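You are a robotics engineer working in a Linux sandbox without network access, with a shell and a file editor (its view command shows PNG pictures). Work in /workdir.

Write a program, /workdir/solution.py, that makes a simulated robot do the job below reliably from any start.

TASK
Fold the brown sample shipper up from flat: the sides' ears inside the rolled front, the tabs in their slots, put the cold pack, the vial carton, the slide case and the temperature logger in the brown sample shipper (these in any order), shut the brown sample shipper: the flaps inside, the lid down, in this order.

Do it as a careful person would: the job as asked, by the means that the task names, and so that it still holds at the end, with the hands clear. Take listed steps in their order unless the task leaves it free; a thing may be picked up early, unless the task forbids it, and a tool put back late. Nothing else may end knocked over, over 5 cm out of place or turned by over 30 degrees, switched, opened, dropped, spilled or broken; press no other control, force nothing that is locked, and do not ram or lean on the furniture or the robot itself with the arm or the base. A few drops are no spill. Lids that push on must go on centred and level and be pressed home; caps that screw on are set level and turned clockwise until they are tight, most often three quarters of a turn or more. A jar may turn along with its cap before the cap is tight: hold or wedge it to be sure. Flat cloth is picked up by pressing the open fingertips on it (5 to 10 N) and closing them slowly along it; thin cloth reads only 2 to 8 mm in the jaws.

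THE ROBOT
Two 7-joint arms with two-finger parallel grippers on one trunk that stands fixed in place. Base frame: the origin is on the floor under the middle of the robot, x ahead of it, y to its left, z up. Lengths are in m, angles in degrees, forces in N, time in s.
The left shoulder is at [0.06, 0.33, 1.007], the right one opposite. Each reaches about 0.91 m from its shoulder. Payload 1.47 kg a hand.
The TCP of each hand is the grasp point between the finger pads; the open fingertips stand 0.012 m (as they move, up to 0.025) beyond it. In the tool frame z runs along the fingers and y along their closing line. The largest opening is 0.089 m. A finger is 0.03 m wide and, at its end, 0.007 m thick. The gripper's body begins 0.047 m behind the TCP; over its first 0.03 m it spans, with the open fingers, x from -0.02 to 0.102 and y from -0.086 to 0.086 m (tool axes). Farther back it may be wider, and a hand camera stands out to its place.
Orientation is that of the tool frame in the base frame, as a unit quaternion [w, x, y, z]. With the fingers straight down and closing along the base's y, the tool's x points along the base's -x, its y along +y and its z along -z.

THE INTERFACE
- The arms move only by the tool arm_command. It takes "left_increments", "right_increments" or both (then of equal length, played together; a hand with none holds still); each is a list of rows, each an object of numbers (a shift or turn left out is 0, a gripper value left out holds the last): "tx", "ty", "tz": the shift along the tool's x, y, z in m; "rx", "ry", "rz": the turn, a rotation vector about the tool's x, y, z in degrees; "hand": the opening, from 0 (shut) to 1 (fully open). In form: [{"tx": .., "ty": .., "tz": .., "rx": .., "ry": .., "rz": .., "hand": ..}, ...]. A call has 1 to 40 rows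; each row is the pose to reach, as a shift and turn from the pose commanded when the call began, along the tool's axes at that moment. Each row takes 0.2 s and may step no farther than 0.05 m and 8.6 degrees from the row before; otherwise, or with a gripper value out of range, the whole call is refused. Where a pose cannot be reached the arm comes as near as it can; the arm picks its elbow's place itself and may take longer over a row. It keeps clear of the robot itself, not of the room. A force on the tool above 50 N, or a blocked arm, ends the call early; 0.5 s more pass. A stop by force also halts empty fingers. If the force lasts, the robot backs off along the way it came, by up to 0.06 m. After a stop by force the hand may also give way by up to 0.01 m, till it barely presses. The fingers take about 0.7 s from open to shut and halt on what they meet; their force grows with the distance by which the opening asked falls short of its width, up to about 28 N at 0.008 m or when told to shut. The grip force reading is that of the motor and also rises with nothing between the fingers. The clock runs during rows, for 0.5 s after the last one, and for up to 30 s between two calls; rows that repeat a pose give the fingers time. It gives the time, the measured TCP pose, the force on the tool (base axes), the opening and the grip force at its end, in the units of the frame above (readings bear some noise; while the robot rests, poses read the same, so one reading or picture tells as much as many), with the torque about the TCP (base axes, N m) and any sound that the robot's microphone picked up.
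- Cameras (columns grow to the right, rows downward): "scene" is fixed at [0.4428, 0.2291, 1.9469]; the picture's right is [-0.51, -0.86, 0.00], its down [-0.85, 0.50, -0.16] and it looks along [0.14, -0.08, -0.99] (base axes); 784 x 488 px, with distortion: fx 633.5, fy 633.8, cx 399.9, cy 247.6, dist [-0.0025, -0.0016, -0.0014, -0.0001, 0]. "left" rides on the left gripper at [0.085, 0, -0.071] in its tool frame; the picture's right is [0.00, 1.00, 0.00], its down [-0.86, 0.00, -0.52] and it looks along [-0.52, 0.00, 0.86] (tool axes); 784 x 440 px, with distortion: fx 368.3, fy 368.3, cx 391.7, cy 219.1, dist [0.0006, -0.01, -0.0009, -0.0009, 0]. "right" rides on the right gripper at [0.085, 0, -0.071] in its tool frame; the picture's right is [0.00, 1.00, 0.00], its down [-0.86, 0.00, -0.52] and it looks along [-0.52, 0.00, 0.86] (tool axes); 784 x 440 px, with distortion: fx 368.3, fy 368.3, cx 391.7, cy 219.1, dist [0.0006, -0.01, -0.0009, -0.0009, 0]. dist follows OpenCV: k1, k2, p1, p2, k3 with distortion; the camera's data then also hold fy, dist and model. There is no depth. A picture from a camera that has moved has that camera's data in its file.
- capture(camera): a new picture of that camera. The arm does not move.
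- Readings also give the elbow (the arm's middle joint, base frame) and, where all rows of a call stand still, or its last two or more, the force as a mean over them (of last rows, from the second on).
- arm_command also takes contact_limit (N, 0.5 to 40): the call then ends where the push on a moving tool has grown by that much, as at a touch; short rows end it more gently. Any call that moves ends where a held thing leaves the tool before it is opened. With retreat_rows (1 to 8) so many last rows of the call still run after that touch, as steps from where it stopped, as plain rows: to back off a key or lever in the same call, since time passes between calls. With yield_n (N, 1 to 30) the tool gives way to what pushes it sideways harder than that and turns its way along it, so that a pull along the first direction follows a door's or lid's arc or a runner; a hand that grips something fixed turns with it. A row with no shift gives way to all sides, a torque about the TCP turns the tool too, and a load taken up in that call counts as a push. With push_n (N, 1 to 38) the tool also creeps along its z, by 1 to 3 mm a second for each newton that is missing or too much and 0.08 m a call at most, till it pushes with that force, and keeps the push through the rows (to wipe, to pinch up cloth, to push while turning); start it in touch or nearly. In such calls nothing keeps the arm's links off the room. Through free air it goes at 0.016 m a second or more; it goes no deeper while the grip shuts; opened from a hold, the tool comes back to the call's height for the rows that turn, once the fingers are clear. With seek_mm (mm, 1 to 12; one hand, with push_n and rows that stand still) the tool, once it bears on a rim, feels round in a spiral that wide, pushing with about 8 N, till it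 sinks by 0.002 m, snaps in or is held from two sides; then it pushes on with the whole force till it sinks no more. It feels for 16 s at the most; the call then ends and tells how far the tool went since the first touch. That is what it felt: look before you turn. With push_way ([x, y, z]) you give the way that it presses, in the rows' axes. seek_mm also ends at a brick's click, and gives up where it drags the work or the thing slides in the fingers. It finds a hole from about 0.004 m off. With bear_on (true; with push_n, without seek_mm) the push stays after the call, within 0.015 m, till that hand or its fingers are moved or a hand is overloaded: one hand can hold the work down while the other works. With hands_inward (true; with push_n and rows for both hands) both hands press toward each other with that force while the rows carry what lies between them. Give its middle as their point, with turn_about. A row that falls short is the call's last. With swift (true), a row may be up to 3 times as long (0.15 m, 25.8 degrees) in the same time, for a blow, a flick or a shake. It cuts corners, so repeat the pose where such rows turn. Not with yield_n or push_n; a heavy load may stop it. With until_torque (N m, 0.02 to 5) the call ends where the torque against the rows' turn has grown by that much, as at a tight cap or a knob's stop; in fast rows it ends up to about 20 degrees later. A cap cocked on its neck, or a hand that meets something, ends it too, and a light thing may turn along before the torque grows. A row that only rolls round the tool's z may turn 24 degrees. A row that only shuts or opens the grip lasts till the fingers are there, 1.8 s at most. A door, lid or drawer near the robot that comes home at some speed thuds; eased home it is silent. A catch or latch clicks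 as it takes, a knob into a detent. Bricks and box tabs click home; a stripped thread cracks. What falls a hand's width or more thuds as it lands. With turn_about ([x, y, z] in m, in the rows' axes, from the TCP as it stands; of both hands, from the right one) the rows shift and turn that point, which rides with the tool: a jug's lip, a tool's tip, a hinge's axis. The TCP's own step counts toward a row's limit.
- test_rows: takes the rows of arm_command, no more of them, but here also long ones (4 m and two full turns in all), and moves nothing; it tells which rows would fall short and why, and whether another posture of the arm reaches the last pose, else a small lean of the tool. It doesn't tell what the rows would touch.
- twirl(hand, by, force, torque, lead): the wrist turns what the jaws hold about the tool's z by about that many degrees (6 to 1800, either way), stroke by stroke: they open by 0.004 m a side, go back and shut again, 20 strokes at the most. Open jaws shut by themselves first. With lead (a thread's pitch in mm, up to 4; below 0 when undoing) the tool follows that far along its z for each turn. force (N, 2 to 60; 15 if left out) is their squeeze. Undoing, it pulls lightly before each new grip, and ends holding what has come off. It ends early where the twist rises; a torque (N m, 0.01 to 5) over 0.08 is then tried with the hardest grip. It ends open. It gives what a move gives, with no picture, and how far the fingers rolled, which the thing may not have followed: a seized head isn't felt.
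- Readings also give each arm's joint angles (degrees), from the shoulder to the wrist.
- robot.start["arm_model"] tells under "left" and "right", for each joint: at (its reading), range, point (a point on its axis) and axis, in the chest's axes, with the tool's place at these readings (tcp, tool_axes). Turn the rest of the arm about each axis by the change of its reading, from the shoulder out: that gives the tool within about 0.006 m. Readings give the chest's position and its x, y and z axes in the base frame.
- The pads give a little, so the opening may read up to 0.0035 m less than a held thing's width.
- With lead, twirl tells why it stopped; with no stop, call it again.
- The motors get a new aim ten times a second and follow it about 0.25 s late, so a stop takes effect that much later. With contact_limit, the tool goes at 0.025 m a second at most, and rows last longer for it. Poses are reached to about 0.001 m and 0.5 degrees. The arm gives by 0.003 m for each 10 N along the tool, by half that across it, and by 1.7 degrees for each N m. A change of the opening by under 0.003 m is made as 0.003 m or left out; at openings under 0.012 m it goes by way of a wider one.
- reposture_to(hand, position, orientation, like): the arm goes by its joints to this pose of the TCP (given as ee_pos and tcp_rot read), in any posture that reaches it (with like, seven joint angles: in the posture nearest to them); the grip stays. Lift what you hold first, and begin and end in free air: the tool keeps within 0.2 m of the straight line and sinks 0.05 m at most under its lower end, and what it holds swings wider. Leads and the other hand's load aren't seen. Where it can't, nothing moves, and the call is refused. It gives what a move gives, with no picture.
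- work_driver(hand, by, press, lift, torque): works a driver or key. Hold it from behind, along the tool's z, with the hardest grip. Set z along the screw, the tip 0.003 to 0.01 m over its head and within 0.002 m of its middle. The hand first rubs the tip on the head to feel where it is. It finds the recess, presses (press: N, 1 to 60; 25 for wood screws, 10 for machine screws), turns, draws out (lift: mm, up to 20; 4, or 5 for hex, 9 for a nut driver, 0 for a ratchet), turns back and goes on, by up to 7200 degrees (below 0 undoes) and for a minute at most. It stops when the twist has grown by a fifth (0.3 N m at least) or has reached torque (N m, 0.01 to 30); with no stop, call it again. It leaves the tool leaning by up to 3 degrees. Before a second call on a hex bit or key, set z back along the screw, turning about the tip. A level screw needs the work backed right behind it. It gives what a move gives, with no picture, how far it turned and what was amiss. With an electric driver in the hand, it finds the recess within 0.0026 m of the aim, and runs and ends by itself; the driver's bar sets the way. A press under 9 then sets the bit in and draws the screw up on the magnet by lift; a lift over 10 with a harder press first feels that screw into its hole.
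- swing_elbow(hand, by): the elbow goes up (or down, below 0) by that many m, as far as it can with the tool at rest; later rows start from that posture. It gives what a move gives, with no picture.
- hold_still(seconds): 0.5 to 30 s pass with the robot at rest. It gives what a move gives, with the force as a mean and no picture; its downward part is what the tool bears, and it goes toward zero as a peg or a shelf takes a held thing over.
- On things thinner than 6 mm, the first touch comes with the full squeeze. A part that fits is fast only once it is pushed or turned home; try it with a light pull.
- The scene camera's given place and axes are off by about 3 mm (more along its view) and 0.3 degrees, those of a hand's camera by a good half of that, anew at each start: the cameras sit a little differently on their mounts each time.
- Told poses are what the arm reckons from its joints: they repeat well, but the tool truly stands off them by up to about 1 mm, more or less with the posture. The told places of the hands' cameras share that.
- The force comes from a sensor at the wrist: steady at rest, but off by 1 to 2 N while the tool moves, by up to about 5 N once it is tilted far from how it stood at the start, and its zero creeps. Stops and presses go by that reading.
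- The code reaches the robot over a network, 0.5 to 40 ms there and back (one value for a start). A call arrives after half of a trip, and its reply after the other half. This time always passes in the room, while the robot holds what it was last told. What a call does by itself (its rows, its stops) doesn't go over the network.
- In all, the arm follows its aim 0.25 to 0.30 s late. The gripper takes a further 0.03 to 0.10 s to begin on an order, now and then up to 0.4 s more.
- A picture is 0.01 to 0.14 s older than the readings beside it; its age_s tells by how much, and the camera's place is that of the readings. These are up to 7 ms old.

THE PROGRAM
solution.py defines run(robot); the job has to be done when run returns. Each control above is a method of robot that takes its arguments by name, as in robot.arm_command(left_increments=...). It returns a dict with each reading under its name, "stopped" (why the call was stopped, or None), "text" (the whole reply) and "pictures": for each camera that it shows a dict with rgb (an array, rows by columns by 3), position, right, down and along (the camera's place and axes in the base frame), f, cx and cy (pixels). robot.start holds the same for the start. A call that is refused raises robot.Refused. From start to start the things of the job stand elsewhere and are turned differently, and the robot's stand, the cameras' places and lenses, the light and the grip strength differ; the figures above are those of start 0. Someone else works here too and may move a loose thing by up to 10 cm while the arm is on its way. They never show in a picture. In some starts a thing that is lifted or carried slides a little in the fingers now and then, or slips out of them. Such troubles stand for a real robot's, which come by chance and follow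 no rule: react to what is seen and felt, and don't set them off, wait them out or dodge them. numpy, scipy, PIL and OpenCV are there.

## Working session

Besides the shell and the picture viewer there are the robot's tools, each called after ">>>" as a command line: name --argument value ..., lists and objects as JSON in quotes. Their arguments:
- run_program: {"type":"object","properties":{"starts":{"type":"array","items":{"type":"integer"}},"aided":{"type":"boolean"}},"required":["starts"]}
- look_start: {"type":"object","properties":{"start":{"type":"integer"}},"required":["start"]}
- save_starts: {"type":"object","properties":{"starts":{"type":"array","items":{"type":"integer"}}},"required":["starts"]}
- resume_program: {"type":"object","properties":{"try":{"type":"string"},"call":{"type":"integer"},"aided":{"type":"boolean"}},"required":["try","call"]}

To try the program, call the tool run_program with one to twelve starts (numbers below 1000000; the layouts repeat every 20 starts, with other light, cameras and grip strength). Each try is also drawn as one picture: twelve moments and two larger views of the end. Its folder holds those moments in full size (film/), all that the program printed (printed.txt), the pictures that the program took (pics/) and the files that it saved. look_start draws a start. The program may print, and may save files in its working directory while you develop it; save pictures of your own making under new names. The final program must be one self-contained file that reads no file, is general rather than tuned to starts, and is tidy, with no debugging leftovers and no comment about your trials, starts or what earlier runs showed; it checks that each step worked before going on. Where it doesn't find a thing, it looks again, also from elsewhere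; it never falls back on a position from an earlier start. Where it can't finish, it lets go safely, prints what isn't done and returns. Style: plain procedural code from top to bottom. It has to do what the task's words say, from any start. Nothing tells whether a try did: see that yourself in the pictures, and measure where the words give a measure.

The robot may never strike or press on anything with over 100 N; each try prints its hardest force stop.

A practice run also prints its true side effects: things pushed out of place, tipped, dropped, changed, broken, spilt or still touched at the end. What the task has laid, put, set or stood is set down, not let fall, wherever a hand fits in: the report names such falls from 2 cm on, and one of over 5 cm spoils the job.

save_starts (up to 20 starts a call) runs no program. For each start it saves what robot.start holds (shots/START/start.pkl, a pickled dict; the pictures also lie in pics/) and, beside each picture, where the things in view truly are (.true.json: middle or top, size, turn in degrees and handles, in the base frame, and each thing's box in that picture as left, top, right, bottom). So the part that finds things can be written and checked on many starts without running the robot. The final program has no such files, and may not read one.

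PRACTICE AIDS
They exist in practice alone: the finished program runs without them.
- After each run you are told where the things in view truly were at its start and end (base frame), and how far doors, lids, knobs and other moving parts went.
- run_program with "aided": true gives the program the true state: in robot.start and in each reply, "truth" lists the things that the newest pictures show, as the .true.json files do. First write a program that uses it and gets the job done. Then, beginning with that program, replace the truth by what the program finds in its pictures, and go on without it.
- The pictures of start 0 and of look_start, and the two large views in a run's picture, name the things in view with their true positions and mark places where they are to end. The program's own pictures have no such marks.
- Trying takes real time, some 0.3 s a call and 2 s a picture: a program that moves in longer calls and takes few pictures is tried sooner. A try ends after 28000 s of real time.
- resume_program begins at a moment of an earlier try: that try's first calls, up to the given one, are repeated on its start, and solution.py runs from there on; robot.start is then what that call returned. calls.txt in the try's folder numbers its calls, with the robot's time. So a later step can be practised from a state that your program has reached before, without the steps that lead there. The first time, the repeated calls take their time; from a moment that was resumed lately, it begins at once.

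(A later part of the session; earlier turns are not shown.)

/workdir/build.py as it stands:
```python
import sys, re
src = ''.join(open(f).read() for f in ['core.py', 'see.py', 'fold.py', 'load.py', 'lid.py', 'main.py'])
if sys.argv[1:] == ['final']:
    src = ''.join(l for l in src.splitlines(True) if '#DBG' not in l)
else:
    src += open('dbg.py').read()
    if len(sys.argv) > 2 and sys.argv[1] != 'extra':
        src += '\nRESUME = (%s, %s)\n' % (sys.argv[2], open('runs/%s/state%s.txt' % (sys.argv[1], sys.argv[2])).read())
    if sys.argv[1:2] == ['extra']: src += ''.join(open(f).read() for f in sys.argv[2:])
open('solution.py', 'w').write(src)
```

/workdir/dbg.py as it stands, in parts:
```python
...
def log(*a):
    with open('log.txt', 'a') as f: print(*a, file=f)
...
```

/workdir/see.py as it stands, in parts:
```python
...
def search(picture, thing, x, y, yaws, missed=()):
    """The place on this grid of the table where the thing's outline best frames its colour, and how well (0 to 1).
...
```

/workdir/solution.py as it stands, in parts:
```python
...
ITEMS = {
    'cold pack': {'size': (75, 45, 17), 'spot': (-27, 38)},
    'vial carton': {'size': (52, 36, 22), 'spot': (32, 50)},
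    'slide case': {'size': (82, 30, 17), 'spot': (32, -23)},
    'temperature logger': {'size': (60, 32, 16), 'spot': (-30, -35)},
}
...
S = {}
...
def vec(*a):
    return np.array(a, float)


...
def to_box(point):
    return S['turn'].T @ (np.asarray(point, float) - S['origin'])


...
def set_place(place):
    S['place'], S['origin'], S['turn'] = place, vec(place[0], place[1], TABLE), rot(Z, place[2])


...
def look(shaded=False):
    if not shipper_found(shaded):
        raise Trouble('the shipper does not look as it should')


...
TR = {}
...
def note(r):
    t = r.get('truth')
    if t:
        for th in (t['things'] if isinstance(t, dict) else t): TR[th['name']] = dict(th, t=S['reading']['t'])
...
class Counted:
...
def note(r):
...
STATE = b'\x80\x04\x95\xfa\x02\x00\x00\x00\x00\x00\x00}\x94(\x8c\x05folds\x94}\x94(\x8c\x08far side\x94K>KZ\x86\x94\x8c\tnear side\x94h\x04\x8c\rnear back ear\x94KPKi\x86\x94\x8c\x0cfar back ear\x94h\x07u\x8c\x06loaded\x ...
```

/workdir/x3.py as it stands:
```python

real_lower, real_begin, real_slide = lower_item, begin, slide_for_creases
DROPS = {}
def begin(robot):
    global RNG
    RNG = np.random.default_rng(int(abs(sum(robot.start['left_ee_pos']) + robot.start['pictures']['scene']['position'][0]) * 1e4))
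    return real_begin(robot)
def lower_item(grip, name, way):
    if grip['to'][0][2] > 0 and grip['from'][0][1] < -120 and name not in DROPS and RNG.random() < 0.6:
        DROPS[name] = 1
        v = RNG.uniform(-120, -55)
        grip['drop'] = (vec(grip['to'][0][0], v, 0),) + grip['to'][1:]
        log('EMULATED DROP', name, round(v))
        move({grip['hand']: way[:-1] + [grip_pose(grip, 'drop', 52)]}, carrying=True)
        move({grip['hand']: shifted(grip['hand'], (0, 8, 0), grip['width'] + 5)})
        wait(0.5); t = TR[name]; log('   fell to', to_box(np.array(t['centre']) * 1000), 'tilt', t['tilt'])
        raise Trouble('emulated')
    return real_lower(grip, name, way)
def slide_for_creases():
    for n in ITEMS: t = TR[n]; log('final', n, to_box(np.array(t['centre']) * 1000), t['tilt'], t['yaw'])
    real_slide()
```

```bash
cd /workdir && cut -c1-135 runs/075_start429/log.txt | grep -v search | head -90
```

```text
===== 3 bend the front ears in and crease the front 223.3 call 138
u -31
   ITEM cold pack [ -59.8 -319.4    8. ] [-79.   0.] call 139
   ITEM vial carton [  21.1 -256.    11. ] [-87.   0.] call 139
   ITEM slide case [  85.8 -274.3    8. ] [-102.    0.] call 139
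   ITEM temperature logger [ 173.8 -244.3    8. ] [-73.   0.] call 139
   ITEM vial carton [ -31.  -226.2   11. ] [-83.   0.] call 140
226.1 landed high 21.741360134997873 L(-0 -0 26) R(-1 -1 6) LS=73 RS=71 LFe=92 RFe=92 LBe=92 RBe=92
TROUBLE an item lies where the finger has to go [('left_ee_pos', [0.5215, 0.1121, 0.8809]), ('left_joint angles', [34.7, 12.4, -20.6, 1
226.9 end L(-0 -0 26) R(-0 -0 0) LS=73 RS=71 LFe=92 RFe=92 LBe=92 RBe=92 FW=0 WT=0 IW=0 BW=0
   look [514.7  85.3  -6.8] err [0.7 1.3 0.2] n 112 [168, 196, 1] stray [0, 0, 0] call 151
265.1 hold L(-8 1 44) R(0 0 0) 
   look [516.2  85.5  -6.8] err [0.2 0.5 0.2] n 53 [140, 0, 0] stray [0, 0, 0] call 161
270.1 down 19 19.3 L(-6 -1 42) R(0 0 0) 
270.9 down 13 13.1 L(-6 -1 43) R(0 0 0) 
271.7 down 8 8.5 L(-5 -1 43) R(0 0 0) 
272.7 down 2 2.5 L(-6 -1 43) R(0 0 0) 
273.4 down 0 0.7 L(-5 -0 43) R(0 0 0) 
275.6 push 40.2 -2.0 44.1 -0.3 0.1 L(-7 3 43) R(-1 -7 5) 
276.8 push 35.2 -0.9 44.2 -0.4 0.1 L(-9 10 44) R(-4 -15 7) 
277.8 push 33.6 1.0 44.1 -0.3 0.1 L(-12 16 46) R(-3 -17 4) 
   STOP stopped in row 2 (left hand): the force on the tool passed its limit at 50 N (the readings
TROUBLE stopped in row 2 (left hand): the force on the tool passed its limit at 50 N (the readings are from after the stop); the comman
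278.6 end L(-3 1 6) R(-1 -1 3) LS=73 RS=71 LFe=92 RFe=92 LBe=92 RBe=92 FW=0 WT=0 IW=0 BW=0 LID=0? LW=0? RW=0? FL=0?
   look [517.8  85.9  -6.6] err [0.8 0.9 0.4] n 113 [168, 204, 1] stray [0, 0, 0] call 183
315.4 hold L(-1 -0 25) R(0 0 0) 
   look [518.1  85.5  -6.7] err [0.1 0.5 0.3] n 52 [140, 0, 0] stray [0, 0, 0] call 192
319.6 down 19 19.1 L(-1 -0 25) R(0 0 0) 
320.4 down 13 13.7 L(-1 -0 25) R(0 0 0) 
321.2 down 8 8.2 L(-1 -0 25) R(0 0 0) 
322.2 down 2 2.0 L(-1 -1 25) R(0 -0 0) 
322.9 down 0 0.2 L(-1 -0 26) R(0 0 0) 
325.1 push 40.2 -2.0 44.0 -0.1 -0.0 L(-2 2 25) R(-2 -8 6) 
326.3 push 35.2 -0.8 43.8 -0.1 -0.0 L(-5 9 27) R(-3 -16 7) 
327.3 push 33.7 0.8 43.8 -0.1 -0.0 L(-5 14 27) R(-1 -16 4) 
328.2 lift 0.7 L(-5 13 28) R(-0 -16 0) 
329.2 lift 7.1 L(-6 14 28) R(-1 -17 1) FW=2 WT=3 IW=2
330.2 lift 14.1 L(-5 14 27) R(-1 -16 3) FW=0 WT=9 IW=9
331.2 lift 20.8 L(-5 14 27) R(-2 -17 5) WT=13 IW=14
332.1 lift 27.5 L(-5 14 27) R(-3 -17 8) WT=15 IW=22
333.1 lift 31.8 L(-5 13 28) R(0 -5 3) WT=13 IW=47
335.8 free L(-2 5 26) R(0 0 0) WT=1 IW=20
337.2 preload 3 L(-2 4 26) R(-0 -0 0) 
338.0 preload 4.5 L(-1 4 26) R(-1 -2 1) 
338.7 preload 6 L(-1 4 26) R(-0 -4 1) 
340.1 45 [0.1562, -0.2838, 1.2851] L(-1 4 26) R(1 -2 0) FW=8 WT=7 IW=32
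342.7 max [-23.1  25.3] L(-1 4 26) R(1 -3 2) FW=6 WT=12 IW=125
345.8 rest L(-1 4 25) R(0 0 0) FW=1 WT=1 IW=67
348.6 down 19 18.8 L(-2 4 26) R(0 0 1) 
349.4 down 13 13.1 L(-1 4 26) R(0 0 0) 
350.1 down 8 8.0 L(-1 4 26) R(0 0 0) 
351.1 down 2 1.6 L(-2 4 26) R(0 0 0) 
351.9 down 0 0.1 L(-1 4 25) R(0 0 1) 
355.9 push 51.3 -2.0 51.9 -0.1 -0.2 L(-3 7 26) R(1 -4 5) WT=3 IW=86
357.0 push 46.3 -1.4 51.1 -0.4 -0.2 L(-4 11 27) R(-3 -11 7) IW=88
358.0 push 42.6 0.4 51.1 -0.4 -0.2 L(-5 14 27) R(-5 -17 8) 
358.8 push 41.6 2.4 51.0 -0.3 -0.2 L(-3 14 26) R(-4 -17 5) 
359.8 lift 3.4 L(-3 14 26) R(-2 -14 1) FW=5
360.8 lift 11.2 L(-3 14 26) R(-2 -16 2) FW=13
361.7 lift 20.6 L(-3 14 26) R(-2 -15 4) FW=25 IW=82
362.7 lift 30.5 L(-3 14 26) R(-3 -15 8) FW=37 IW=74
367.4 free L(0 4 25) R(0 0 0) FW=16 WT=1 IW=67
370.4 preload 3 L(1 4 24) R(-1 -7 2) IW=74
371.2 preload 4.5 L(1 4 24) R(-2 -9 3) 
372.0 preload 6 L(0 4 25) R(-2 -10 3) 
373.4 45 [0.1721, -0.2679, 1.2759] L(1 4 25) R(0 -3 -1) FW=51 IW=68
375.9 max [ 7.8 44.5] L(0 4 25) R(-1 -2 1) FW=85
380.6 rest L(0 4 24) R(0 0 0) FW=46
   look [519.4  84.7  -6.4] err [0.4 0.7 0.6] n 111 [168, 202, 1] stray [0, 0, 0] call 256
===== 4 bring the front within reach 394.3 call 256
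```

```bash
cd /workdir && python3 - <<'E'
import json, numpy as np
np.set_printoptions(precision=1, suppress=True)
for l in open('runs/075_start429/log.jsonl'):
    r = json.loads(l)
    if 226 < r['t'] < 268 or 300 < r['t'] < 317:
        print(r['t'], np.array(r['left_ee_pos'])*1000, np.array(r['aim_left'][0]), np.array(r['left_ft_force']), r['left_grip_width'], r['left_gripper_force'], np.array(r['left_joint angles']).round())
E
grep -h " hold " runs/0[56]*/log.txt | python3 -c "
import sys,re,numpy as np
v=[]
for l in sys.stdin:
    m=re.search(r'L\((\S+) (\S+) (\S+)\) R\((\S+) (\S+) (\S+)\)',l)
    if m: v.append(max(float(m[3]),float(m[6])))
v=np.array(v); print(len(v)); print(dict(zip(*np.unique(v,return_counts=True))))" | sed 's/np\.[a-z0-9]*//g'
```

```text
226.1 [521.5 112.1 880.9] [521.5 112.1 880.9] [-0.2 -0.3 25.6] 0.0 22.1 [  35.   12.  -21.  121.   46.   51. -113.]
226.9 [521.5 112.1 880.9] [521.5 112.1 880.9] [-0.4 -0.4 25.8] 0.0 22.5 [  35.   12.  -21.  121.   46.   51. -113.]
228.5 [521.5 112.1 880.9] [521.5 112.1 880.9] [-0.5 -0.1 25.8] 0.0 22.3 [  35.   12.  -21.  121.   46.   51. -113.]
229.3 [521.5 112.1 880.9] [521.5 112.1 880.9] [-0.7 -0.5 26.3] 0.0 21.8 [  35.   12.  -21.  121.   46.   51. -113.]
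236.6 [521.5 112.1 880.9] [521.5 112.1 880.9] [-0.2 -0.2 26. ] 0.0 21.5 [  35.   12.  -21.  121.   46.   51. -113.]
238.1 [520.1 148.6 924.3] [524.2 147.4 941.3] [-0.1  0.1 -0.1] 0.0 22.5 [  32.    7.  -23.  120.   39.   59. -110.]
239.1 [520.3 147.8 981.5] [ 524.2  147.4 1000. ] [-0.2  0.1 -0.3] 0.0 22.5 [  32.    3.  -23.  115.   34.   65. -104.]
241.8 [ 328.9  329.3 1118.2] [ 330.  330. 1130.] [-0.4 -0.6 -0.3] 0.0888 0.0 [  33.  -42.  -19.  124.  -13.   97. -148.]
256.7 [ 329.1  329.  1118.1] [ 330.  330. 1130.] [-0.5 -0.1  0. ] 0.0888 0.0 [  33.  -42.  -19.  124.  -13.   97. -148.]
259.9 [514.7 121.2 881. ] [518.7 119.4 888.9] [-4.6  1.3 17.1] 0.0 21.7 [  32.   12.  -19.  122.   44.   53. -112.]
260.8 [514.5 121.7 881.5] [518.7 119.4 871.9] [-0.3  0.3  2.3] 0.0 22.2 [  32.   12.  -19.  121.   43.   54. -111.]
262.0 [514.1 121.9 881.2] [514.  122.3 873.5] [-2.8  2.5 14.5] 0.0 21.8 [  32.   12.  -19.  122.   43.   53. -111.]
263.2 [514.1 122.  881. ] [512.7 123.5 865.5] [-7.4  2.7 28.5] 0.0 22.8 [  32.   12.  -18.  122.   44.   53. -112.]
264.3 [513.8 122.1 880.8] [510.1 124.8 857.5] [-8.   0.7 40.7] 0.0 22.1 [  31.   11.  -18.  122.   44.   52. -113.]
265.1 [513.8 122.1 880.8] [508.6 124.9 855.3] [-8.2  1.9 43.9] 0.0 21.8 [  31.   11.  -18.  122.   44.   52. -113.]
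267.2 [513.9 122.1 880.8] [508.6 124.9 855.3] [-8.   1.7 43.9] 0.0 21.8 [  31.   11.  -18.  122.   44.   52. -113.]
308.0 [ 330.8  330.3 1128.5] [ 330.  330. 1130.] [-0.4 -0.1 -0.2] 0.0888 0.1 [  31.  -41.  -18.  123.  -12.   97. -149.]
311.3 [522.3 120.9 887. ] [521.7 120.  888.9] [-0.1  0.1 -0.2] 0.0 22.2 [  30.   12.  -17.  120.   43.   53. -112.]
312.5 [522.2 120.4 881.8] [521.7 120.  871.9] [0.1 0.3 0.9] 0.0 22.0 [  30.   12.  -17.  121.   44.   53. -112.]
313.7 [522.3 120.4 881.3] [520.5 121.3 873.8] [-4.3  0.8 13.7] 0.0 22.5 [  29.   12.  -16.  121.   44.   52. -113.]
314.6 [522.2 120.5 880.8] [517.6 122.3 866.8] [-4.3  0.5 23.5] 0.0 21.7 [  29.   12.  -16.  121.   45.   52. -113.]
315.4 [522.  120.5 880.8] [515.9 122.7 864.6] [-1.2 -0.3 25.3] 0.0 22.3 [  29.   12.  -16.  122.   45.   51. -114.]
316.7 [522.  120.5 880.8] [515.9 122.7 864.6] [-1.3 -0.5 25.5] 0.0 22.0 [  29.   12.  -16.  122.   45.   51. -114.]
322
{(8.0): (2), (10.0): (1), (11.0): (1), (25.0): (6), (26.0): (64), (27.0): (66), (28.0): (88), (29.0): (64), (30.0): (26), (31.0): (3), (32.0): (1)}
```

```bash
cd /workdir && grep -n capture runs/071_start433/calls.txt | cut -d: -f2 | awk '{printf "%s@%s ", $1, $2}' | cut -c1-2000 | tr ' ' '\n' | tail -32 | paste -s; sed -n 368,402p runs/071_start433/calls.txt | cut -c1-60 | paste - - - ; awk '/===== 9/{f=1} /===== 10/{f=0} f' runs/057_start113/log.txt | cut -c1-120 | head -30
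```

```text
332@522.9	339@532.5	340@532.5	341@532.6	371@570.2	372@570.2	373@570.3	378@577.3	379@577.3	380@577.4	399@603.3	400@603.4	401@603.5	406@610.5	407@610.5	408@610.6	440@654.5	441@654.6	442@654.6	449@664.1	450@664.2	451@664.2	481@715.3	482@715.4	483@715.4	491@735.8	492@735.9	493@736.0	540@815.1	541@815.2	542@815.2	
368 567.9 s arm_command	369 568.7 s arm_command	370 570.1 s arm_command
371 570.2 s capture	372 570.2 s capture	373 570.3 s capture
374 573.9 s arm_command	375 575.1 s arm_command	376 576.3 s arm_command
377 577.2 s arm_command	378 577.3 s capture	379 577.3 s capture
380 577.4 s capture	381 580.6 s arm_command	382 582.1 s arm_command
383 583.4 s arm_command	384 584.3 s arm_command	385 585.1 s arm_command
386 585.9 s arm_command	387 586.6 s arm_command	388 588.0 s arm_command
389 589.1 s arm_command	390 590.1 s arm_command	391 591.0 s arm_command
392 592.5 s arm_command	393 593.6 s arm_command	394 597.0 s arm_command
395 598.6 s arm_command	396 599.5 s arm_command	397 602.3 s arm_command
398 603.3 s reposture_to	399 603.3 s capture	400 603.4 s capture
401 603.5 s capture	402 607.1 s arm_command	
===== 9 crease the flap 617.2 call 420
626.6 hold L(-0 -1 0) R(-2 -2 29) 
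   look [381.  -48.7  -2.3] err [-1.   1.3 -0.3] n 110 [162, 53, 12] stray [0, 0, 0] call 429
640.6 push 34 -2.0 35.5 -0.3 -0.2 L(-1 3 4) R(-3 -5 31) 
641.8 push 29.0 -1.7 35.5 -0.3 -0.2 L(-0 15 4) R(-6 -12 34) 
642.6 lift 1.8 L(2 17 0) R(-6 -12 34) FL=3
643.5 lift 6.5 L(2 15 -0) R(-6 -12 34) FL=11
644.5 lift 12.2 L(1 17 2) R(-6 -12 33) FL=20
645.5 lift 18.1 L(-0 15 4) R(-6 -12 33) FL=30
650.0 free L(-0 -1 0) R(-3 -6 31) FL=11
652.8 45 [0.0049, 0.2761, 1.2951] L(0 6 2) R(-3 -6 31) FL=47
655.4 max [-27.5   6.2] L(-1 -1 4) R(-3 -5 31) FL=172
662.5 rest L(-1 -1 -0) R(-3 -6 31) FL=101
   look [383.5 -48.6  -1.6] err [0.5 1.4 0.4] n 135 [179, 47, 130] stray [0, 0, 0] call 459
```

```bash
cd /workdir && cat > x8.py <<'E'

_mark = mark
def mark(number, what):
    _mark(number, what)
    if number == 7:
        for n in ITEMS: t = TR[n]; log('final', n, to_box(np.array(t['centre']) * 1000), t['tilt'], t['yaw'])
        raise SystemExit
def begin(robot):
    S['robot'] = Counted(robot); note(robot.start)
    S.update(pickle.loads(STATE)); S['robot'].calls = 262; S.pop('calls'); set_place(vec(519, 76, -7))
    S['folds'] = {name: (90,) for name in S['folds']}
    look()
    return 6
E
python3 build.py extra x8.py && echo "STATE = $(cat runs/072_start429/state4.txt)" >> solution.py
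```

```text
(no output)
```

>>> resume_program --try "071_start429" --call 262 --aided true

```text
start 429: the program ran to its end; ended at 565 s after 123 calls; force stops 0; side effects: none; picture: runs/076_start429/film.png
truly, at the start (base frame, m): brown sample shipper middle [0.517, 0.077, 0.851], turned -4.0 degrees; cold pack middle [0.42, -0.233, 0.858], turned -79.0 degrees; brown sample shipper inside top [0.517, 0.079, 0.853], turned -4.0 degrees; vial carton middle [0.508, -0.18, 0.861], turned -87.0 degrees; slide case middle [0.57, -0.206, 0.858], turned -102.0 degrees; temperature logger middle [0.661, -0.187, 0.858], turned -73.0 degrees; brown sample shipper left side middle [0.418, 0.084, 0.851], turned to 0.0 degrees (shut 90.0, open 0.0); brown sample shipper left front ear middle [0.41, -0.033, 0.851], turned to -0.0 degrees (shut 90.0, open 0.0); brown sample shipper left back ear middle [0.426, 0.197, 0.851], turned to 0.0 degrees (shut 90.0, open 0.0); brown sample shipper front wall middle [0.509, -0.037, 0.851], turned to -0.0 degrees (shut 90.0, open 0.0); brown sample shipper wall top middle [0.507, -0.063, 0.851], turned to 0.0 degrees (shut 90.0, open 0.0); brown sample shipper back wall middle [0.524, 0.191, 0.851], turned to -0.0 degrees (shut 90.0, open 0.0); brown sample shipper inner wall middle [0.505, -0.088, 0.851], turned to 0.0 degrees (shut 90.0, open 0.0); brown sample shipper right side middle [0.616, 0.07, 0.851], turned to 0.0 degrees (shut 90.0, open 0.0); brown sample shipper left lid wing middle [0.443, 0.309, 0.851], turned to 0.0 degrees (shut 90.0, open 0.0); brown sample shipper right front ear middle [0.608, -0.046, 0.851], turned to -0.0 degrees (shut 90.0, open 0.0)
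truly, at the end (base frame, m): brown sample shipper middle [0.519, 0.083, 0.851], turned -6.0 degrees; cold pack middle [0.498, 0.127, 0.861], turned -96.0 degrees; brown sample shipper inside top [0.519, 0.085, 0.853], turned -6.0 degrees; vial carton middle [0.557, 0.131, 0.864], turned -96.0 degrees; slide case middle [0.548, 0.059, 0.861], turned -96.0 degrees; temperature logger middle [0.487, 0.053, 0.861], turned -96.0 degrees; brown sample shipper left lid wing middle [0.454, 0.318, 0.852], turned to 0.0 degrees (shut 90.0, open 0.0); brown sample shipper left back ear middle [0.477, 0.176, 0.874], turned to 91.7 degrees (shut 90.0, open 0.0); brown sample shipper lid middle [0.542, 0.305, 0.852], turned to -0.0 degrees (shut 90.0, open 0.0); thumb nut middle [0.451, -0.553, 0.876], turned -90.0 degrees; brown sample shipper lid flap middle [0.554, 0.409, 0.852], turned to 0.0 degrees (shut 90.0, open 0.0); brown sample shipper left side middle [0.442, 0.092, 0.874], turned to 89.7 degrees (shut 90.0, open 0.0); brown sample shipper back wall middle [0.531, 0.197, 0.852], turned to 0.0 degrees (shut 90.0, open 0.0); purple vial middle [0.451, -0.595, 0.876], turned -90.0 degrees; brown sample shipper right back ear middle [0.579, 0.165, 0.874], turned to 92.2 degrees (shut 90.0, open 0.0); thumb nut middle [0.535, -0.553, 0.876], turned -90.0 degrees
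truly, parts that move: brown sample shipper left side turns from 90 (shut) to 0 (open) degrees: 0 at the start, 0 to 92.1 on the way, 89.7 at the end; brown sample shipper left front ear turns from 90 (shut) to 0 (open) degrees: -0 at the start, -0 to 92.4 on the way, 89.6 at the end; brown sample shipper left back ear turns from 90 (shut) to 0 (open) degrees: 0 at the start, 0 to 91.7 on the way, 91.7 at the end; brown sample shipper front wall turns from 90 (shut) to 0 (open) degrees: -0 at the start, -0.1 to 90.8 on the way, 89.4 at the end; brown sample shipper wall top turns from 90 (shut) to 0 (open) degrees: 0 at the start, 0 to 94.7 on the way, 93.1 at the end; brown sample shipper back wall turns from 90 (shut) to 0 (open) degrees: -0 at the start, -1.2 to 0.3 on the way, 0 at the end; brown sample shipper inner wall turns from 90 (shut) to 0 (open) degrees: 0 at the start, 0 to 136.6 on the way, 86 at the end; brown sample shipper right side turns from 90 (shut) to 0 (open) degrees: 0 at the start, 0 to 92 on the way, 89.7 at the end
```

```bash
cd /workdir && cut -c1-170 runs/076_start429/log.txt | grep -v search | tail -50
```

```text
===== 6 put the items in 393.1 call 265
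slide case right (array([  80.9, -283.3,    0. ]), array([0.1, 1. , 0. ]), 0) (array([ 32., -23.,   3.]), array([0., 1., 0.]), np.float64(0.0)) 30 41
   item slide case [  83.  -284.2] err (array([ 2.9, -0.9,  0. ]), 0.858, 0) 0.81 [0.6 0.6] call 268
409.2 grip 30.0 L(-0 0 -0) R(0 0 0) LS=90? RS=90 LBe=92? RBe=92? FW=89 WT=93 IW=86
412.2 over 30.0 L(-1 -0 -0) R(0 0 0) 
415.3 down 30.0 [ 31.  -23.8   6.8] L(-1 -0 0) R(0 0 1) 
   item slide case [ 34.2 -23.5] err (array([ 3.4, -1.5,  0. ]), 0.861, 0) 0.87 [0.2 0.6] call 276
   look [519.9  84.5  -5.9] err [0.9 1.5 0.1] n 248 [334, 273, 111] stray [0, 0, 0] call 283
temperature logger right (array([ 168.9, -253.4,    0. ]), array([-0.4,  0.9,  0. ]), 0) (array([-30., -35.,   3.]), array([0., 1., 0.]), np.float64(0.0)) 32 127
   item temperature logger [ 171.5 -255.6] err (array([ 3. , -0.6, -0.1]), 0.858, 0) 0.85 [0.4 1. ] call 286
438.4 grip 32.099999999999994 L(-1 -0 0) R(0 0 0) LFe=90?
441.8 over 32.099999999999994 L(-0 -0 -0) R(0 0 0) 
444.9 down 32.099999999999994 [-29.7 -35.    7.7] L(-0 -0 -0) R(0 0 1) 
   item temperature logger [-26.6 -35.1] err (array([ 2.8, -0.7,  0. ]), 0.861, 0) 0.87 [0.  0.8] call 294
   unwound right [40.2, -43.4, -22.9, 122.4, -15.7, 98.6, -144.3] None
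   look [519.8  84.3  -5.9] err [0.8 1.3 0.1] n 225 [333, 287, 110] stray [0, 0, 0] call 302
cold pack right (array([ -66.6, -323.9,    0. ]), array([-0.3,  1. ,  0. ]), 0) (array([-27.,  38.,   3.]), array([0., 1., 0.]), np.float64(0.0)) 45 36
   item cold pack [ -62.9 -326.3] err (array([ 3.4, -0.7, -0.1]), 0.858, 0) 0.67 [-0.4  0.8] call 305
466.8 grip 44.699999999999996 L(-1 0 -0) R(-0 0 1) 
470.5 over 44.699999999999996 L(-0 -0 -0) R(0 -0 -0) 
473.7 down 44.699999999999996 [-25.6  38.4   8.8] L(-0 -0 -0) R(0 1 1) 
   item cold pack [-22.8  39.1] err (array([ 3.2, -1.5,  0. ]), 0.861, 0) 0.7 [-0.5  0.8] call 313
   look [519.9  84.5  -5.9] err [0.9 1.5 0.1] n 248 [331, 284, 111] stray [0, 0, 0] call 320
vial carton left (array([ -15.6, -229.6,    0. ]), array([ 0.2, -1. , -0. ]), 0) (array([32., 50.,  3.]), array([-0., -1., -0.]), np.float64(0.0)) 36 108
   item vial carton [ -17.6 -225.2] err (array([ 6.2,  7.3, -3. ]), 0.868, 90) 0.49 NO LABEL call 323
      label votes -1.33
   survey vial carton [ -23.4 -232.5   17.7] up [0.96, 0.27, 0.0] tilt 90 true tilt 90 err [-0.3  0.7 -0.3] ([7, 7, 7, 77], 4, np.float64(3.9)) call 333
vial carton right (array([ -23.4, -232.5,    7.7]), array([ 1. ,  0.3, -0. ]), -15) (array([   0., -150.,    0.]), array([0., 1., 0.]), np.float64(45.0)) 52 109
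   item vial carton [ -24.4 -237.1] err (array([-1.8, -3.8, -3. ]), 0.868, 90) 0.72 NO LABEL call 338
      label votes 8.71
   survey vial carton [ -20.9 -235.7   19.3] up [0.96, 0.26, 0.02] tilt 89 true tilt 90 err [ 1.9 -2.7  1.3] ([4, 4, 4, 38], 4, np.float64(3.2)) call 348
518.2 grip 51.9 L(-1 -0 -0) R(-0 0 0) RFe=90?
522.0 over 51.9 L(-0 -0 -0) R(-0 -1 0) 
526.5 down 51.9 [   0.5 -146.7   19.4] L(-0 -0 -0) R(-0 -1 1) 
   unwound right [39.9, -43.7, -22.8, 122.5, -15.6, 98.4, -144.4] None
   look [519.7  84.4  -5.9] err [0.7 1.4 0.1] n 248 [332, 276, 114] stray [0, 0, 0] call 363
vial carton right (array([   1.7, -150.5,    0. ]), array([-1.,  0.,  0.]), 5) (array([32., 50.,  3.]), array([0., 1., 0.]), np.float64(5.0)) 36 16
   item vial carton [   2.2 -150.1] err (array([1.4, 1.9, 0. ]), 0.861, 0) 0.88 [0. 1.] call 366
547.5 grip 36.0 L(-1 -0 -0) R(0 0 1) 
551.1 over 36.0 L(-0 -0 -0) R(0 -0 0) 
554.3 down 36.0 [31.9 50.1  7.3] L(-0 0 -0) R(0 0 1) 
   item vial carton [35.1 49.8] err (array([ 2.8, -0.6,  0. ]), 0.864, 0) 1.0 [-0.4  0.6] call 374
   unwound right [40.0, -43.4, -22.9, 122.3, -15.5, 98.6, -144.1] None
   look [519.7  84.4  -5.9] err [0.7 1.4 0.1] n 246 [331, 277, 113] stray [0, 0, 0] call 382
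   look [519.7  84.4  -5.9] err [0.7 1.4 0.1] n 242 [331, 280, 113] stray [0, 0, 0] call 385
===== 7 make room for the lid 564.9 call 385
final cold pack [-26.   40.1  11. ] 0 -96.0
final vial carton [32.3 50.2 14. ] 0 -96.0
final slide case [ 30.8 -22.4  11. ] 0 -96.0
final temperature logger [-29.3 -34.6  11. ] 0 -96.0
```

```bash
cd /workdir && python3 build.py extra x3.py && cat ll.sh
```

```text
grep -v -e '^search' -e '^   look' -e ' end L' -e unwound -e ' over ' -e ' grip ' runs/$1/log.txt | grep -v -e '^   item.* 0) [0-9.]* \[' | sed -e 's/array(//g; s/np.float64//g; s/\[(.left_ee.*//; s/  */ /g; s/L(.*//; s/\([0-9]\.[0-9]\)[0-9]\{5,\}/\1/g; s/call [0-9]*//; s/\[ /[/g; s/\. *,/,/g; s/[][()]//g; s/,//g; s/ item.*NO LABEL/NOLABEL/' | grep -v NOLABEL | cut -c1-140 | head -${2:-60}
```

>>> run_program --starts '[101,106,69,105]' --aided true

```text
start 101: the program ran to its end; ended at 1011 s after 667 calls; force stops 0; side effects: none; picture: runs/077_start101/film.png
truly, at the start (base frame, m): brown sample shipper middle [0.572, 0.222, 0.851], turned -2.0 degrees; cold pack middle [0.451, -0.02, 0.858], turned -87.0 degrees; brown sample shipper inside top [0.573, 0.223, 0.853], turned -2.0 degrees; vial carton middle [0.519, -0.029, 0.861], turned -106.0 degrees; slide case middle [0.637, -0.062, 0.858], turned -91.0 degrees; temperature logger middle [0.708, -0.047, 0.858], turned -100.0 degrees; purple vial middle [0.501, -0.445, 0.876], turned -90.0 degrees; blue vial middle [0.543, -0.487, 0.876], turned -90.0 degrees; thumb nut middle [0.501, -0.403, 0.876], turned -90.0 degrees; red vial middle [0.543, -0.445, 0.876], turned -90.0 degrees; yellow vial middle [0.585, -0.445, 0.876], turned -90.0 degrees; vial holder middle [0.585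, -0.445, 0.888], turned -90.0 degrees; thumb nut middle [0.585, -0.403, 0.876], turned -90.0 degrees; brown sample shipper left side middle [0.473, 0.224, 0.851], turned to 0.0 degrees (shut 90.0, open 0.0); green vial middle [0.627, -0.445, 0.876], turned -90.0 degrees; brown sample shipper left front ear middle [0.47, 0.108, 0.851], turned to -0.0 degrees (shut 90.0, open 0.0)
truly, at the end (base frame, m): brown sample shipper middle [0.535, -0.167, 0.851], turned -2.0 degrees; brown sample shipper inside top [0.535, -0.166, 0.853], turned -2.0 degrees; brown sample shipper left front ear middle [0.484, -0.254, 0.874], turned to 89.6 degrees (shut 90.0, open 0.0); thumb nut middle [0.501, -0.403, 0.876], turned -90.0 degrees; brown sample shipper wall top middle [0.532, -0.256, 0.896], turned to 91.7 degrees (shut 90.0, open 0.0); purple vial middle [0.501, -0.445, 0.876], turned -90.0 degrees; brown sample shipper left side middle [0.458, -0.165, 0.874], turned to 89.4 degrees (shut 90.0, open 0.0); brown sample shipper left lid wing middle [0.462, -0.163, 0.876], turned to 87.5 degrees (shut 90.0, open 0.0); brown sample shipper front wall middle [0.532, -0.259, 0.874], turned to 89.4 degrees (shut 90.0, open 0.0); brown sample shipper inner wall middle [0.532, -0.252, 0.874], turned to 87.4 degrees (shut 90.0, open 0.0); brown sample shipper lid flap middle [0.532, -0.245, 0.873], turned to 100.0 degrees (shut 90.0, open 0.0); red vial middle [0.543, -0.445, 0.876], turned -90.0 degrees; brown sample shipper lid middle [0.535, -0.163, 0.894], turned to 91.3 degrees (shut 90.0, open 0.0); thumb nut middle [0.585, -0.403, 0.876], turned -90.0 degrees; blue vial middle [0.543, -0.487, 0.876], turned -90.0 degrees; yellow vial middle [0.585, -0.445, 0.876], turned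 -90.0 degrees
truly, parts that move: brown sample shipper left side turns from 90 (shut) to 0 (open) degrees: 0 at the start, 0 to 139.4 on the way, 89.4 at the end; brown sample shipper left front ear turns from 90 (shut) to 0 (open) degrees: -0 at the start, -10.4 to 164.7 on the way, 89.6 at the end; brown sample shipper left back ear turns from 90 (shut) to 0 (open) degrees: 0 at the start, -10.4 to 162.5 on the way, 93.4 at the end; brown sample shipper left lid wing turns from 90 (shut) to 0 (open) degrees: 0 at the start, 0 to 106.8 on the way, 87.5 at the end; brown sample shipper back wall turns from 90 (shut) to 0 (open) degrees: -0 at the start, -1.9 to 6 on the way, 6 at the end; brown sample shipper right back ear turns from 90 (shut) to 0 (open) degrees: 0 at the start, -5.3 to 159.6 on the way, 90.6 at the end; brown sample shipper right side turns from 90 (shut) to 0 (open) degrees: 0 at the start, 0 to 137 on the way, 89.3 at the end; brown sample shipper inner wall turns from 90 (shut) to 0 (open) degrees: 0 at the start, 0 to 137.8 on the way, 87.4 at the end
Trouble: emulated.
Trouble: emulated.
The shipper is folded, loaded and shut.

start 106: the program ran to its end; ended at 896 s after 611 calls; force stops 0; side effects: none; picture: runs/077_start106/film.png
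truly, at the start (base frame, m): brown sample shipper middle [0.526, 0.113, 0.851], turned -7.0 degrees; cold pack middle [0.429, -0.17, 0.858], turned 57.0 degrees; brown sample shipper inside top [0.526, 0.115, 0.853], turned -7.0 degrees; vial carton middle [0.509, -0.174, 0.861], turned -96.0 degrees; slide case middle [0.575, -0.192, 0.858], turned -93.0 degrees; temperature logger middle [0.644, -0.194, 0.858], turned -101.0 degrees; brown sample shipper left side middle [0.428, 0.125, 0.851], turned to 0.0 degrees (shut 90.0, open 0.0); brown sample shipper left front ear middle [0.414, 0.009, 0.851], turned to -0.0 degrees (shut 90.0, open 0.0); brown sample shipper left back ear middle [0.441, 0.238, 0.851], turned to 0.0 degrees (shut 90.0, open 0.0); brown sample shipper front wall middle [0.513, 0.0, 0.851], turned to -0.0 degrees (shut 90.0, open 0.0); brown sample shipper wall top middle [0.509, -0.026, 0.851], turned to 0.0 degrees (shut 90.0, open 0.0); brown sample shipper back wall middle [0.54, 0.227, 0.851], turned to -0.0 degrees (shut 90.0, open 0.0); brown sample shipper inner wall middle [0.506, -0.051, 0.851], turned to 0.0 degrees (shut 90.0, open 0.0); brown sample shipper right side middle [0.625, 0.102, 0.851], turned to 0.0 degrees (shut 90.0, open 0.0); brown sample shipper left lid wing middle [0.464, 0.349, 0.851], turned to 0.0 degrees (shut 90.0, open 0.0); brown sample shipper right front ear middle [0.611, -0.014, 0.851], turned to -0.0 degrees (shut 90.0, open 0.0)
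truly, at the end (base frame, m): brown sample shipper middle [0.525, -0.165, 0.851], turned 1.0 degrees; brown sample shipper inside top [0.525, -0.163, 0.853], turned 1.0 degrees; brown sample shipper left front ear middle [0.479, -0.254, 0.874], turned to 89.6 degrees (shut 90.0, open 0.0); brown sample shipper wall top middle [0.527, -0.253, 0.896], turned to 92.4 degrees (shut 90.0, open 0.0); brown sample shipper left side middle [0.448, -0.167, 0.874], turned to 89.4 degrees (shut 90.0, open 0.0); brown sample shipper left lid wing middle [0.452, -0.164, 0.877], turned to 87.5 degrees (shut 90.0, open 0.0); thumb nut middle [0.451, -0.503, 0.876], turned -90.0 degrees; brown sample shipper front wall middle [0.527, -0.257, 0.874], turned to 89.4 degrees (shut 90.0, open 0.0); brown sample shipper inner wall middle [0.527, -0.25, 0.874], turned to 86.7 degrees (shut 90.0, open 0.0); brown sample shipper lid flap middle [0.527, -0.243, 0.874], turned to 99.6 degrees (shut 90.0, open 0.0); brown sample shipper lid middle [0.525, -0.16, 0.894], turned to 91.0 degrees (shut 90.0, open 0.0); purple vial middle [0.451, -0.545, 0.876], turned -90.0 degrees; thumb nut middle [0.535, -0.503, 0.876], turned -90.0 degrees; red vial middle [0.493, -0.545, 0.876], turned -90.0 degrees; yellow vial middle [0.535, -0.545, 0.876], turned -90.0 degrees; thermometer middle [0.619, -0.503, 0.904], turned -90.0 degrees
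truly, parts that move: brown sample shipper left side turns from 90 (shut) to 0 (open) degrees: 0 at the start, 0 to 138.7 on the way, 89.4 at the end; brown sample shipper left front ear turns from 90 (shut) to 0 (open) degrees: -0 at the start, -9 to 164 on the way, 89.6 at the end; brown sample shipper left back ear turns from 90 (shut) to 0 (open) degrees: 0 at the start, -8.9 to 161.6 on the way, 90.9 at the end; brown sample shipper front wall turns from 90 (shut) to 0 (open) degrees: -0 at the start, -0.1 to 90.8 on the way, 89.4 at the end; brown sample shipper wall top turns from 90 (shut) to 0 (open) degrees: 0 at the start, 0 to 94.5 on the way, 92.4 at the end; brown sample shipper back wall turns from 90 (shut) to 0 (open) degrees: -0 at the start, -1.9 to 6.4 on the way, 6.3 at the end; brown sample shipper inner wall turns from 90 (shut) to 0 (open) degrees: 0 at the start, 0 to 140.3 on the way, 86.7 at the end; brown sample shipper right side turns from 90 (shut) to 0 (open) degrees: 0 at the start, 0 to 135 on the way, 89.4 at the end
Trouble: emulated.
The shipper is folded, loaded and shut.

start 69: the program ran to its end; ended at 888 s after 640 calls; force stops 0; side effects: none; picture: runs/077_start69/film.png
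truly, at the start (base frame, m): brown sample shipper middle [0.517, 0.077, 0.851], turned -4.0 degrees; cold pack middle [0.42, -0.233, 0.858], turned -79.0 degrees; brown sample shipper inside top [0.517, 0.079, 0.853], turned -4.0 degrees; vial carton middle [0.508, -0.18, 0.861], turned -87.0 degrees; slide case middle [0.57, -0.205, 0.858], turned -102.0 degrees; temperature logger middle [0.661, -0.187, 0.858], turned -73.0 degrees; brown sample shipper left side middle [0.418, 0.084, 0.851], turned to 0.0 degrees (shut 90.0, open 0.0); brown sample shipper left back ear middle [0.426, 0.197, 0.851], turned to 0.0 degrees (shut 90.0, open 0.0); brown sample shipper left front ear middle [0.41, -0.033, 0.851], turned to -0.0 degrees (shut 90.0, open 0.0); brown sample shipper back wall middle [0.524, 0.191, 0.851], turned to -0.0 degrees (shut 90.0, open 0.0); brown sample shipper front wall middle [0.509, -0.037, 0.851], turned to -0.0 degrees (shut 90.0, open 0.0); brown sample shipper left lid wing middle [0.443, 0.309, 0.851], turned to 0.0 degrees (shut 90.0, open 0.0); brown sample shipper wall top middle [0.507, -0.063, 0.851], turned to 0.0 degrees (shut 90.0, open 0.0); brown sample shipper inner wall middle [0.505, -0.088, 0.851], turned to 0.0 degrees (shut 90.0, open 0.0); brown sample shipper lid middle [0.532, 0.3, 0.851], turned to 0.0 degrees (shut 90.0, open 0.0); brown sample shipper right side middle [0.616, 0.07, 0.851], turned to 0.0 degrees (shut 90.0, open 0.0)
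truly, at the end (base frame, m): brown sample shipper middle [0.514, -0.106, 0.851], turned -1.0 degrees; brown sample shipper inside top [0.514, -0.104, 0.853], turned -1.0 degrees; brown sample shipper left front ear middle [0.464, -0.194, 0.874], turned to 89.6 degrees (shut 90.0, open 0.0); brown sample shipper wall top middle [0.513, -0.195, 0.896], turned to 92.8 degrees (shut 90.0, open 0.0); brown sample shipper front wall middle [0.513, -0.198, 0.874], turned to 89.4 degrees (shut 90.0, open 0.0); brown sample shipper inner wall middle [0.513, -0.191, 0.874], turned to 86.3 degrees (shut 90.0, open 0.0); brown sample shipper left side middle [0.437, -0.105, 0.874], turned to 89.5 degrees (shut 90.0, open 0.0); thumb nut middle [0.451, -0.553, 0.876], turned -90.0 degrees; brown sample shipper left lid wing middle [0.441, -0.103, 0.876], turned to 87.6 degrees (shut 90.0, open 0.0); brown sample shipper lid middle [0.514, -0.102, 0.893], turned to 91.6 degrees (shut 90.0, open 0.0); purple vial middle [0.451, -0.595, 0.876], turned -90.0 degrees; thumb nut middle [0.535, -0.553, 0.876], turned -90.0 degrees; red vial middle [0.493, -0.595, 0.876], turned -90.0 degrees; thermometer middle [0.619, -0.553, 0.904], turned -90.0 degrees; yellow vial middle [0.535, -0.595, 0.876], turned -90.0 degrees; brown sample shipper left back ear middle [0.464, -0.018, 0.874], turned to 92.0 degrees (shut 90.0, open 0.0)
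truly, parts that move: brown sample shipper left side turns from 90 (shut) to 0 (open) degrees: 0 at the start, 0 to 137.7 on the way, 89.5 at the end; brown sample shipper left back ear turns from 90 (shut) to 0 (open) degrees: 0 at the start, -6.7 to 162.4 on the way, 92 at the end; brown sample shipper left front ear turns from 90 (shut) to 0 (open) degrees: -0 at the start, -6.7 to 163.1 on the way, 89.6 at the end; brown sample shipper back wall turns from 90 (shut) to 0 (open) degrees: -0 at the start, -0.8 to 0.3 on the way, 0 at the end; brown sample shipper front wall turns from 90 (shut) to 0 (open) degrees: -0 at the start, -0.1 to 90.8 on the way, 89.4 at the end; brown sample shipper left lid wing turns from 90 (shut) to 0 (open) degrees: 0 at the start, 0 to 102.4 on the way, 87.6 at the end; brown sample shipper wall top turns from 90 (shut) to 0 (open) degrees: 0 at the start, -0.1 to 94.9 on the way, 92.8 at the end; brown sample shipper inner wall turns from 90 (shut) to 0 (open) degrees: 0 at the start, 0 to 138.2 on the way, 86.3 at the end
Trouble: emulated.
Trouble: emulated.
The shipper is folded, loaded and shut.

start 105: the program ran to its end; ended at 1005 s after 682 calls; force stops 0; side effects: none; picture: runs/077_start105/film.png
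truly, at the start (base frame, m): brown sample shipper middle [0.552, 0.096, 0.851], turned -19.0 degrees; cold pack middle [0.476, -0.185, 0.858], turned -97.0 degrees; brown sample shipper inside top [0.553, 0.097, 0.853], turned -19.0 degrees; vial carton middle [0.631, -0.115, 0.861], turned -78.0 degrees; slide case middle [0.609, -0.21, 0.858], turned -90.0 degrees; temperature logger middle [0.715, -0.231, 0.858], turned -121.0 degrees; brown sample shipper left side middle [0.458, 0.128, 0.851], turned to 0.0 degrees (shut 90.0, open 0.0); brown sample shipper left front ear middle [0.421, 0.017, 0.851], turned to -0.0 degrees (shut 90.0, open 0.0); brown sample shipper front wall middle [0.515, -0.012, 0.851], turned to -0.0 degrees (shut 90.0, open 0.0); brown sample shipper inner wall middle [0.498, -0.061, 0.851], turned to 0.0 degrees (shut 90.0, open 0.0); brown sample shipper left back ear middle [0.495, 0.235, 0.851], turned to 0.0 degrees (shut 90.0, open 0.0); brown sample shipper wall top middle [0.507, -0.037, 0.851], turned to 0.0 degrees (shut 90.0, open 0.0); brown sample shipper back wall middle [0.589, 0.204, 0.851], turned to -0.0 degrees (shut 90.0, open 0.0); brown sample shipper right side middle [0.646, 0.064, 0.851], turned to 0.0 degrees (shut 90.0, open 0.0); brown sample shipper right front ear middle [0.608, -0.047, 0.851], turned to -0.0 degrees (shut 90.0, open 0.0); brown sample shipper left lid wing middle [0.54, 0.339, 0.851], turned to 0.0 degrees (shut 90.0, open 0.0)
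truly, at the end (base frame, m): brown sample shipper middle [0.541, -0.167, 0.851], turned -1.0 degrees; brown sample shipper inside top [0.541, -0.165, 0.853], turned -1.0 degrees; brown sample shipper left front ear middle [0.492, -0.254, 0.874], turned to 89.6 degrees (shut 90.0, open 0.0); brown sample shipper wall top middle [0.54, -0.255, 0.896], turned to 91.5 degrees (shut 90.0, open 0.0); brown sample shipper left side middle [0.464, -0.166, 0.874], turned to 89.3 degrees (shut 90.0, open 0.0); brown sample shipper left lid wing middle [0.468, -0.164, 0.877], turned to 87.5 degrees (shut 90.0, open 0.0); brown sample shipper front wall middle [0.54, -0.259, 0.874], turned to 89.4 degrees (shut 90.0, open 0.0); brown sample shipper inner wall middle [0.54, -0.252, 0.874], turned to 87.6 degrees (shut 90.0, open 0.0); brown sample shipper lid flap middle [0.54, -0.245, 0.874], turned to 100.6 degrees (shut 90.0, open 0.0); brown sample shipper lid middle [0.541, -0.162, 0.894], turned to 91.0 degrees (shut 90.0, open 0.0); thumb nut middle [0.501, -0.553, 0.876], turned -90.0 degrees; brown sample shipper right lid wing middle [0.614, -0.166, 0.877], turned to 87.5 degrees (shut 90.0, open 0.0); brown sample shipper right side middle [0.618, -0.168, 0.874], turned to 89.3 degrees (shut 90.0, open 0.0); brown sample shipper back wall middle [0.543, -0.076, 0.874], turned to 90.6 degrees (shut 90.0, open 0.0); thumb nut middle [0.585, -0.553, 0.876], turned -90.0 degrees
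truly, parts that move: brown sample shipper left side turns from 90 (shut) to 0 (open) degrees: 0 at the start, 0 to 139.7 on the way, 89.3 at the end; brown sample shipper left front ear turns from 90 (shut) to 0 (open) degrees: -0 at the start, -11.1 to 164.2 on the way, 89.6 at the end; brown sample shipper front wall turns from 90 (shut) to 0 (open) degrees: -0 at the start, -0.1 to 90.8 on the way, 89.4 at the end; brown sample shipper inner wall turns from 90 (shut) to 0 (open) degrees: 0 at the start, 0 to 139.2 on the way, 87.6 at the end; brown sample shipper left back ear turns from 90 (shut) to 0 (open) degrees: 0 at the start, -11.1 to 163.6 on the way, 92.9 at the end; brown sample shipper wall top turns from 90 (shut) to 0 (open) degrees: 0 at the start, 0 to 93.8 on the way, 91.5 at the end; brown sample shipper back wall turns from 90 (shut) to 0 (open) degrees: -0 at the start, -1.9 to 90.6 on the way, 90.6 at the end; brown sample shipper right side turns from 90 (shut) to 0 (open) degrees: 0 at the start, 0 to 134.3 on the way, 89.3 at the end
Trouble: emulated.
Trouble: emulated.
Trouble: emulated.
The shipper is folded, loaded and shut.
```

```bash
cd /workdir && for r in runs/077_*; do echo == $r; cat $r/printed.txt | cut -c1-120; grep -E "fell to|^final|votes|landed high|survey" $r/log.txt | cut -c1-130; done
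```

```text
== runs/077_start101
Trouble: emulated.
Trouble: emulated.
The shipper is folded, loaded and shut.
   fell to [  31.6 -111.4   26. ] tilt 90
      label votes 5.84
   survey vial carton [  31.1 -109.4   26.2] up [-0.01, -1.0, 0.01] tilt 89 true tilt 90 err [-0.9  1.9  0.2] ([25, 25, 25, 25], 5
      label votes -10.0
   survey vial carton [  30.4 -108.7   26.1] up [0.04, 1.0, 0.0] tilt 90 true tilt 90 err [-1.6  2.6  0.1] ([24, 24, 24, 24], 5, n
   fell to [-26.9 -57.9  43. ] tilt 26
   survey cold pack [-26.7 -57.2  41.4] up [-0.01, 0.44, 0.9] tilt 26 true tilt 26 err [ 0.1  1.  -1.6] ([68, 68, 68, 68], 5, np.f
   survey cold pack [-27.5 -57.4  43.9] up [-0.0, 0.42, 0.91] tilt 25 true tilt 26 err [-0.7  0.8  0.9] ([15, 15, 15, 15], 5, np.f
final cold pack [-27.9  37.1  11. ] 0 -89.0
final vial carton [31.2 48.7 14. ] 0 91.0
final slide case [ 32.6 -23.3  11. ] 0 -90.0
final temperature logger [-28.5 -35.9  11. ] 0 -90.0
== runs/077_start105
Trouble: emulated.
Trouble: emulated.
Trouble: emulated.
The shipper is folded, loaded and shut.
   fell to [-22.  -51.9  32. ] tilt 36
   survey cold pack [-23.2 -52.7  32. ] up [-0.0, 0.6, 0.8] tilt 37 true tilt 36 err [-0.5 -0.5  0. ] ([53, 53, 53, 53], 5, np.flo
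   survey cold pack [-21.7 -51.5  32.1] up [-0.04, 0.6, 0.8] tilt 37 true tilt 36 err [1.3 0.1 0.1] ([23, 23, 23, 23], 5, np.float
   fell to [-31.2 -52.8  11. ] tilt 0
   fell to [ 32.2 -73.8  42. ] tilt 56
   survey slide case [ 33.2 -73.4  42.1] up [0.02, 0.83, 0.55] tilt 57 true tilt 56 err [ 1.2 -0.2  0.1] ([34, 34, 34, 34], 5, np.
   survey slide case [ 34.2 -72.5  41.5] up [-0.01, 0.84, 0.54] tilt 57 true tilt 56 err [ 2.5  0.4 -0.5] ([16, 16, 16, 16], 5, np
final cold pack [-26.5  36.2  11. ] 0 -110.0
final vial carton [33.  51.1 14. ] 0 -110.0
final slide case [ 31.8 -22.6  11. ] 0 -110.0
final temperature logger [-29.3 -36.   11. ] 0 -110.0
== runs/077_start106
Trouble: emulated.
The shipper is folded, loaded and shut.
   fell to [  32.7 -132.1   26. ] tilt 90
      label votes -5.0
   survey vial carton [  32.  -133.    26.2] up [-0.03, 1.0, 0.02] tilt 89 true tilt 90 err [-0.7 -0.7  0.2] ([46, 46, 129, 131], 
      label votes 8.2
   survey vial carton [  30.1 -132.2   26.9] up [0.02, -1.0, 0.01] tilt 89 true tilt 90 err [-2.4  0.4  0.9] ([52, 52, 52, 52], 5,
final cold pack [-26.1  38.9  11. ] 0 81.0
final vial carton [33.8 50.5 14. ] 0 81.0
final slide case [ 31.4 -22.8  11. ] 0 -99.0
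final temperature logger [-28.7 -33.4  11. ] 0 -99.0
== runs/077_start69
Trouble: emulated.
Trouble: emulated.
The shipper is folded, loaded and shut.
   fell to [-29.  -34.7  11. ] tilt 180
   survey temperature logger [-25.3 -35.2  13.3] up [0.07, -0.06, 1.0] tilt 5 true tilt 180 err [ 3.8 -1.   2.3] ([46, 46, 46, 46]
   survey temperature logger [-26.3 -34.9  13.2] up [0.01, -0.05, 1.0] tilt 3 true tilt 180 err [ 3.8 -0.6  2.2] ([49, 49, 49, 49]
   fell to [ 30.9 -69.7  29. ] tilt 90
      label votes 4.84
   survey vial carton [ 33.2 -70.4  29.8] up [-0.0, -1.0, 0.0] tilt 90 true tilt 90 err [ 2.4 -1.   0.8] ([11, 11, 74, 99], 4, np.
      label votes 7.93
   survey vial carton [ 34.2 -70.1  28.8] up [0.01, 1.0, 0.01] tilt 90 true tilt 90 err [ 3.5 -0.8 -0.2] ([38, 38, 38, 38], 5, np.
final cold pack [-28.8  39.   11. ] 0 -95.0
final vial carton [30.5 49.  14. ] 0 -95.0
final slide case [ 31.7 -23.3  11. ] 0 -96.0
final temperature logger [-29.5 -34.4  11. ] 180 84.0
```

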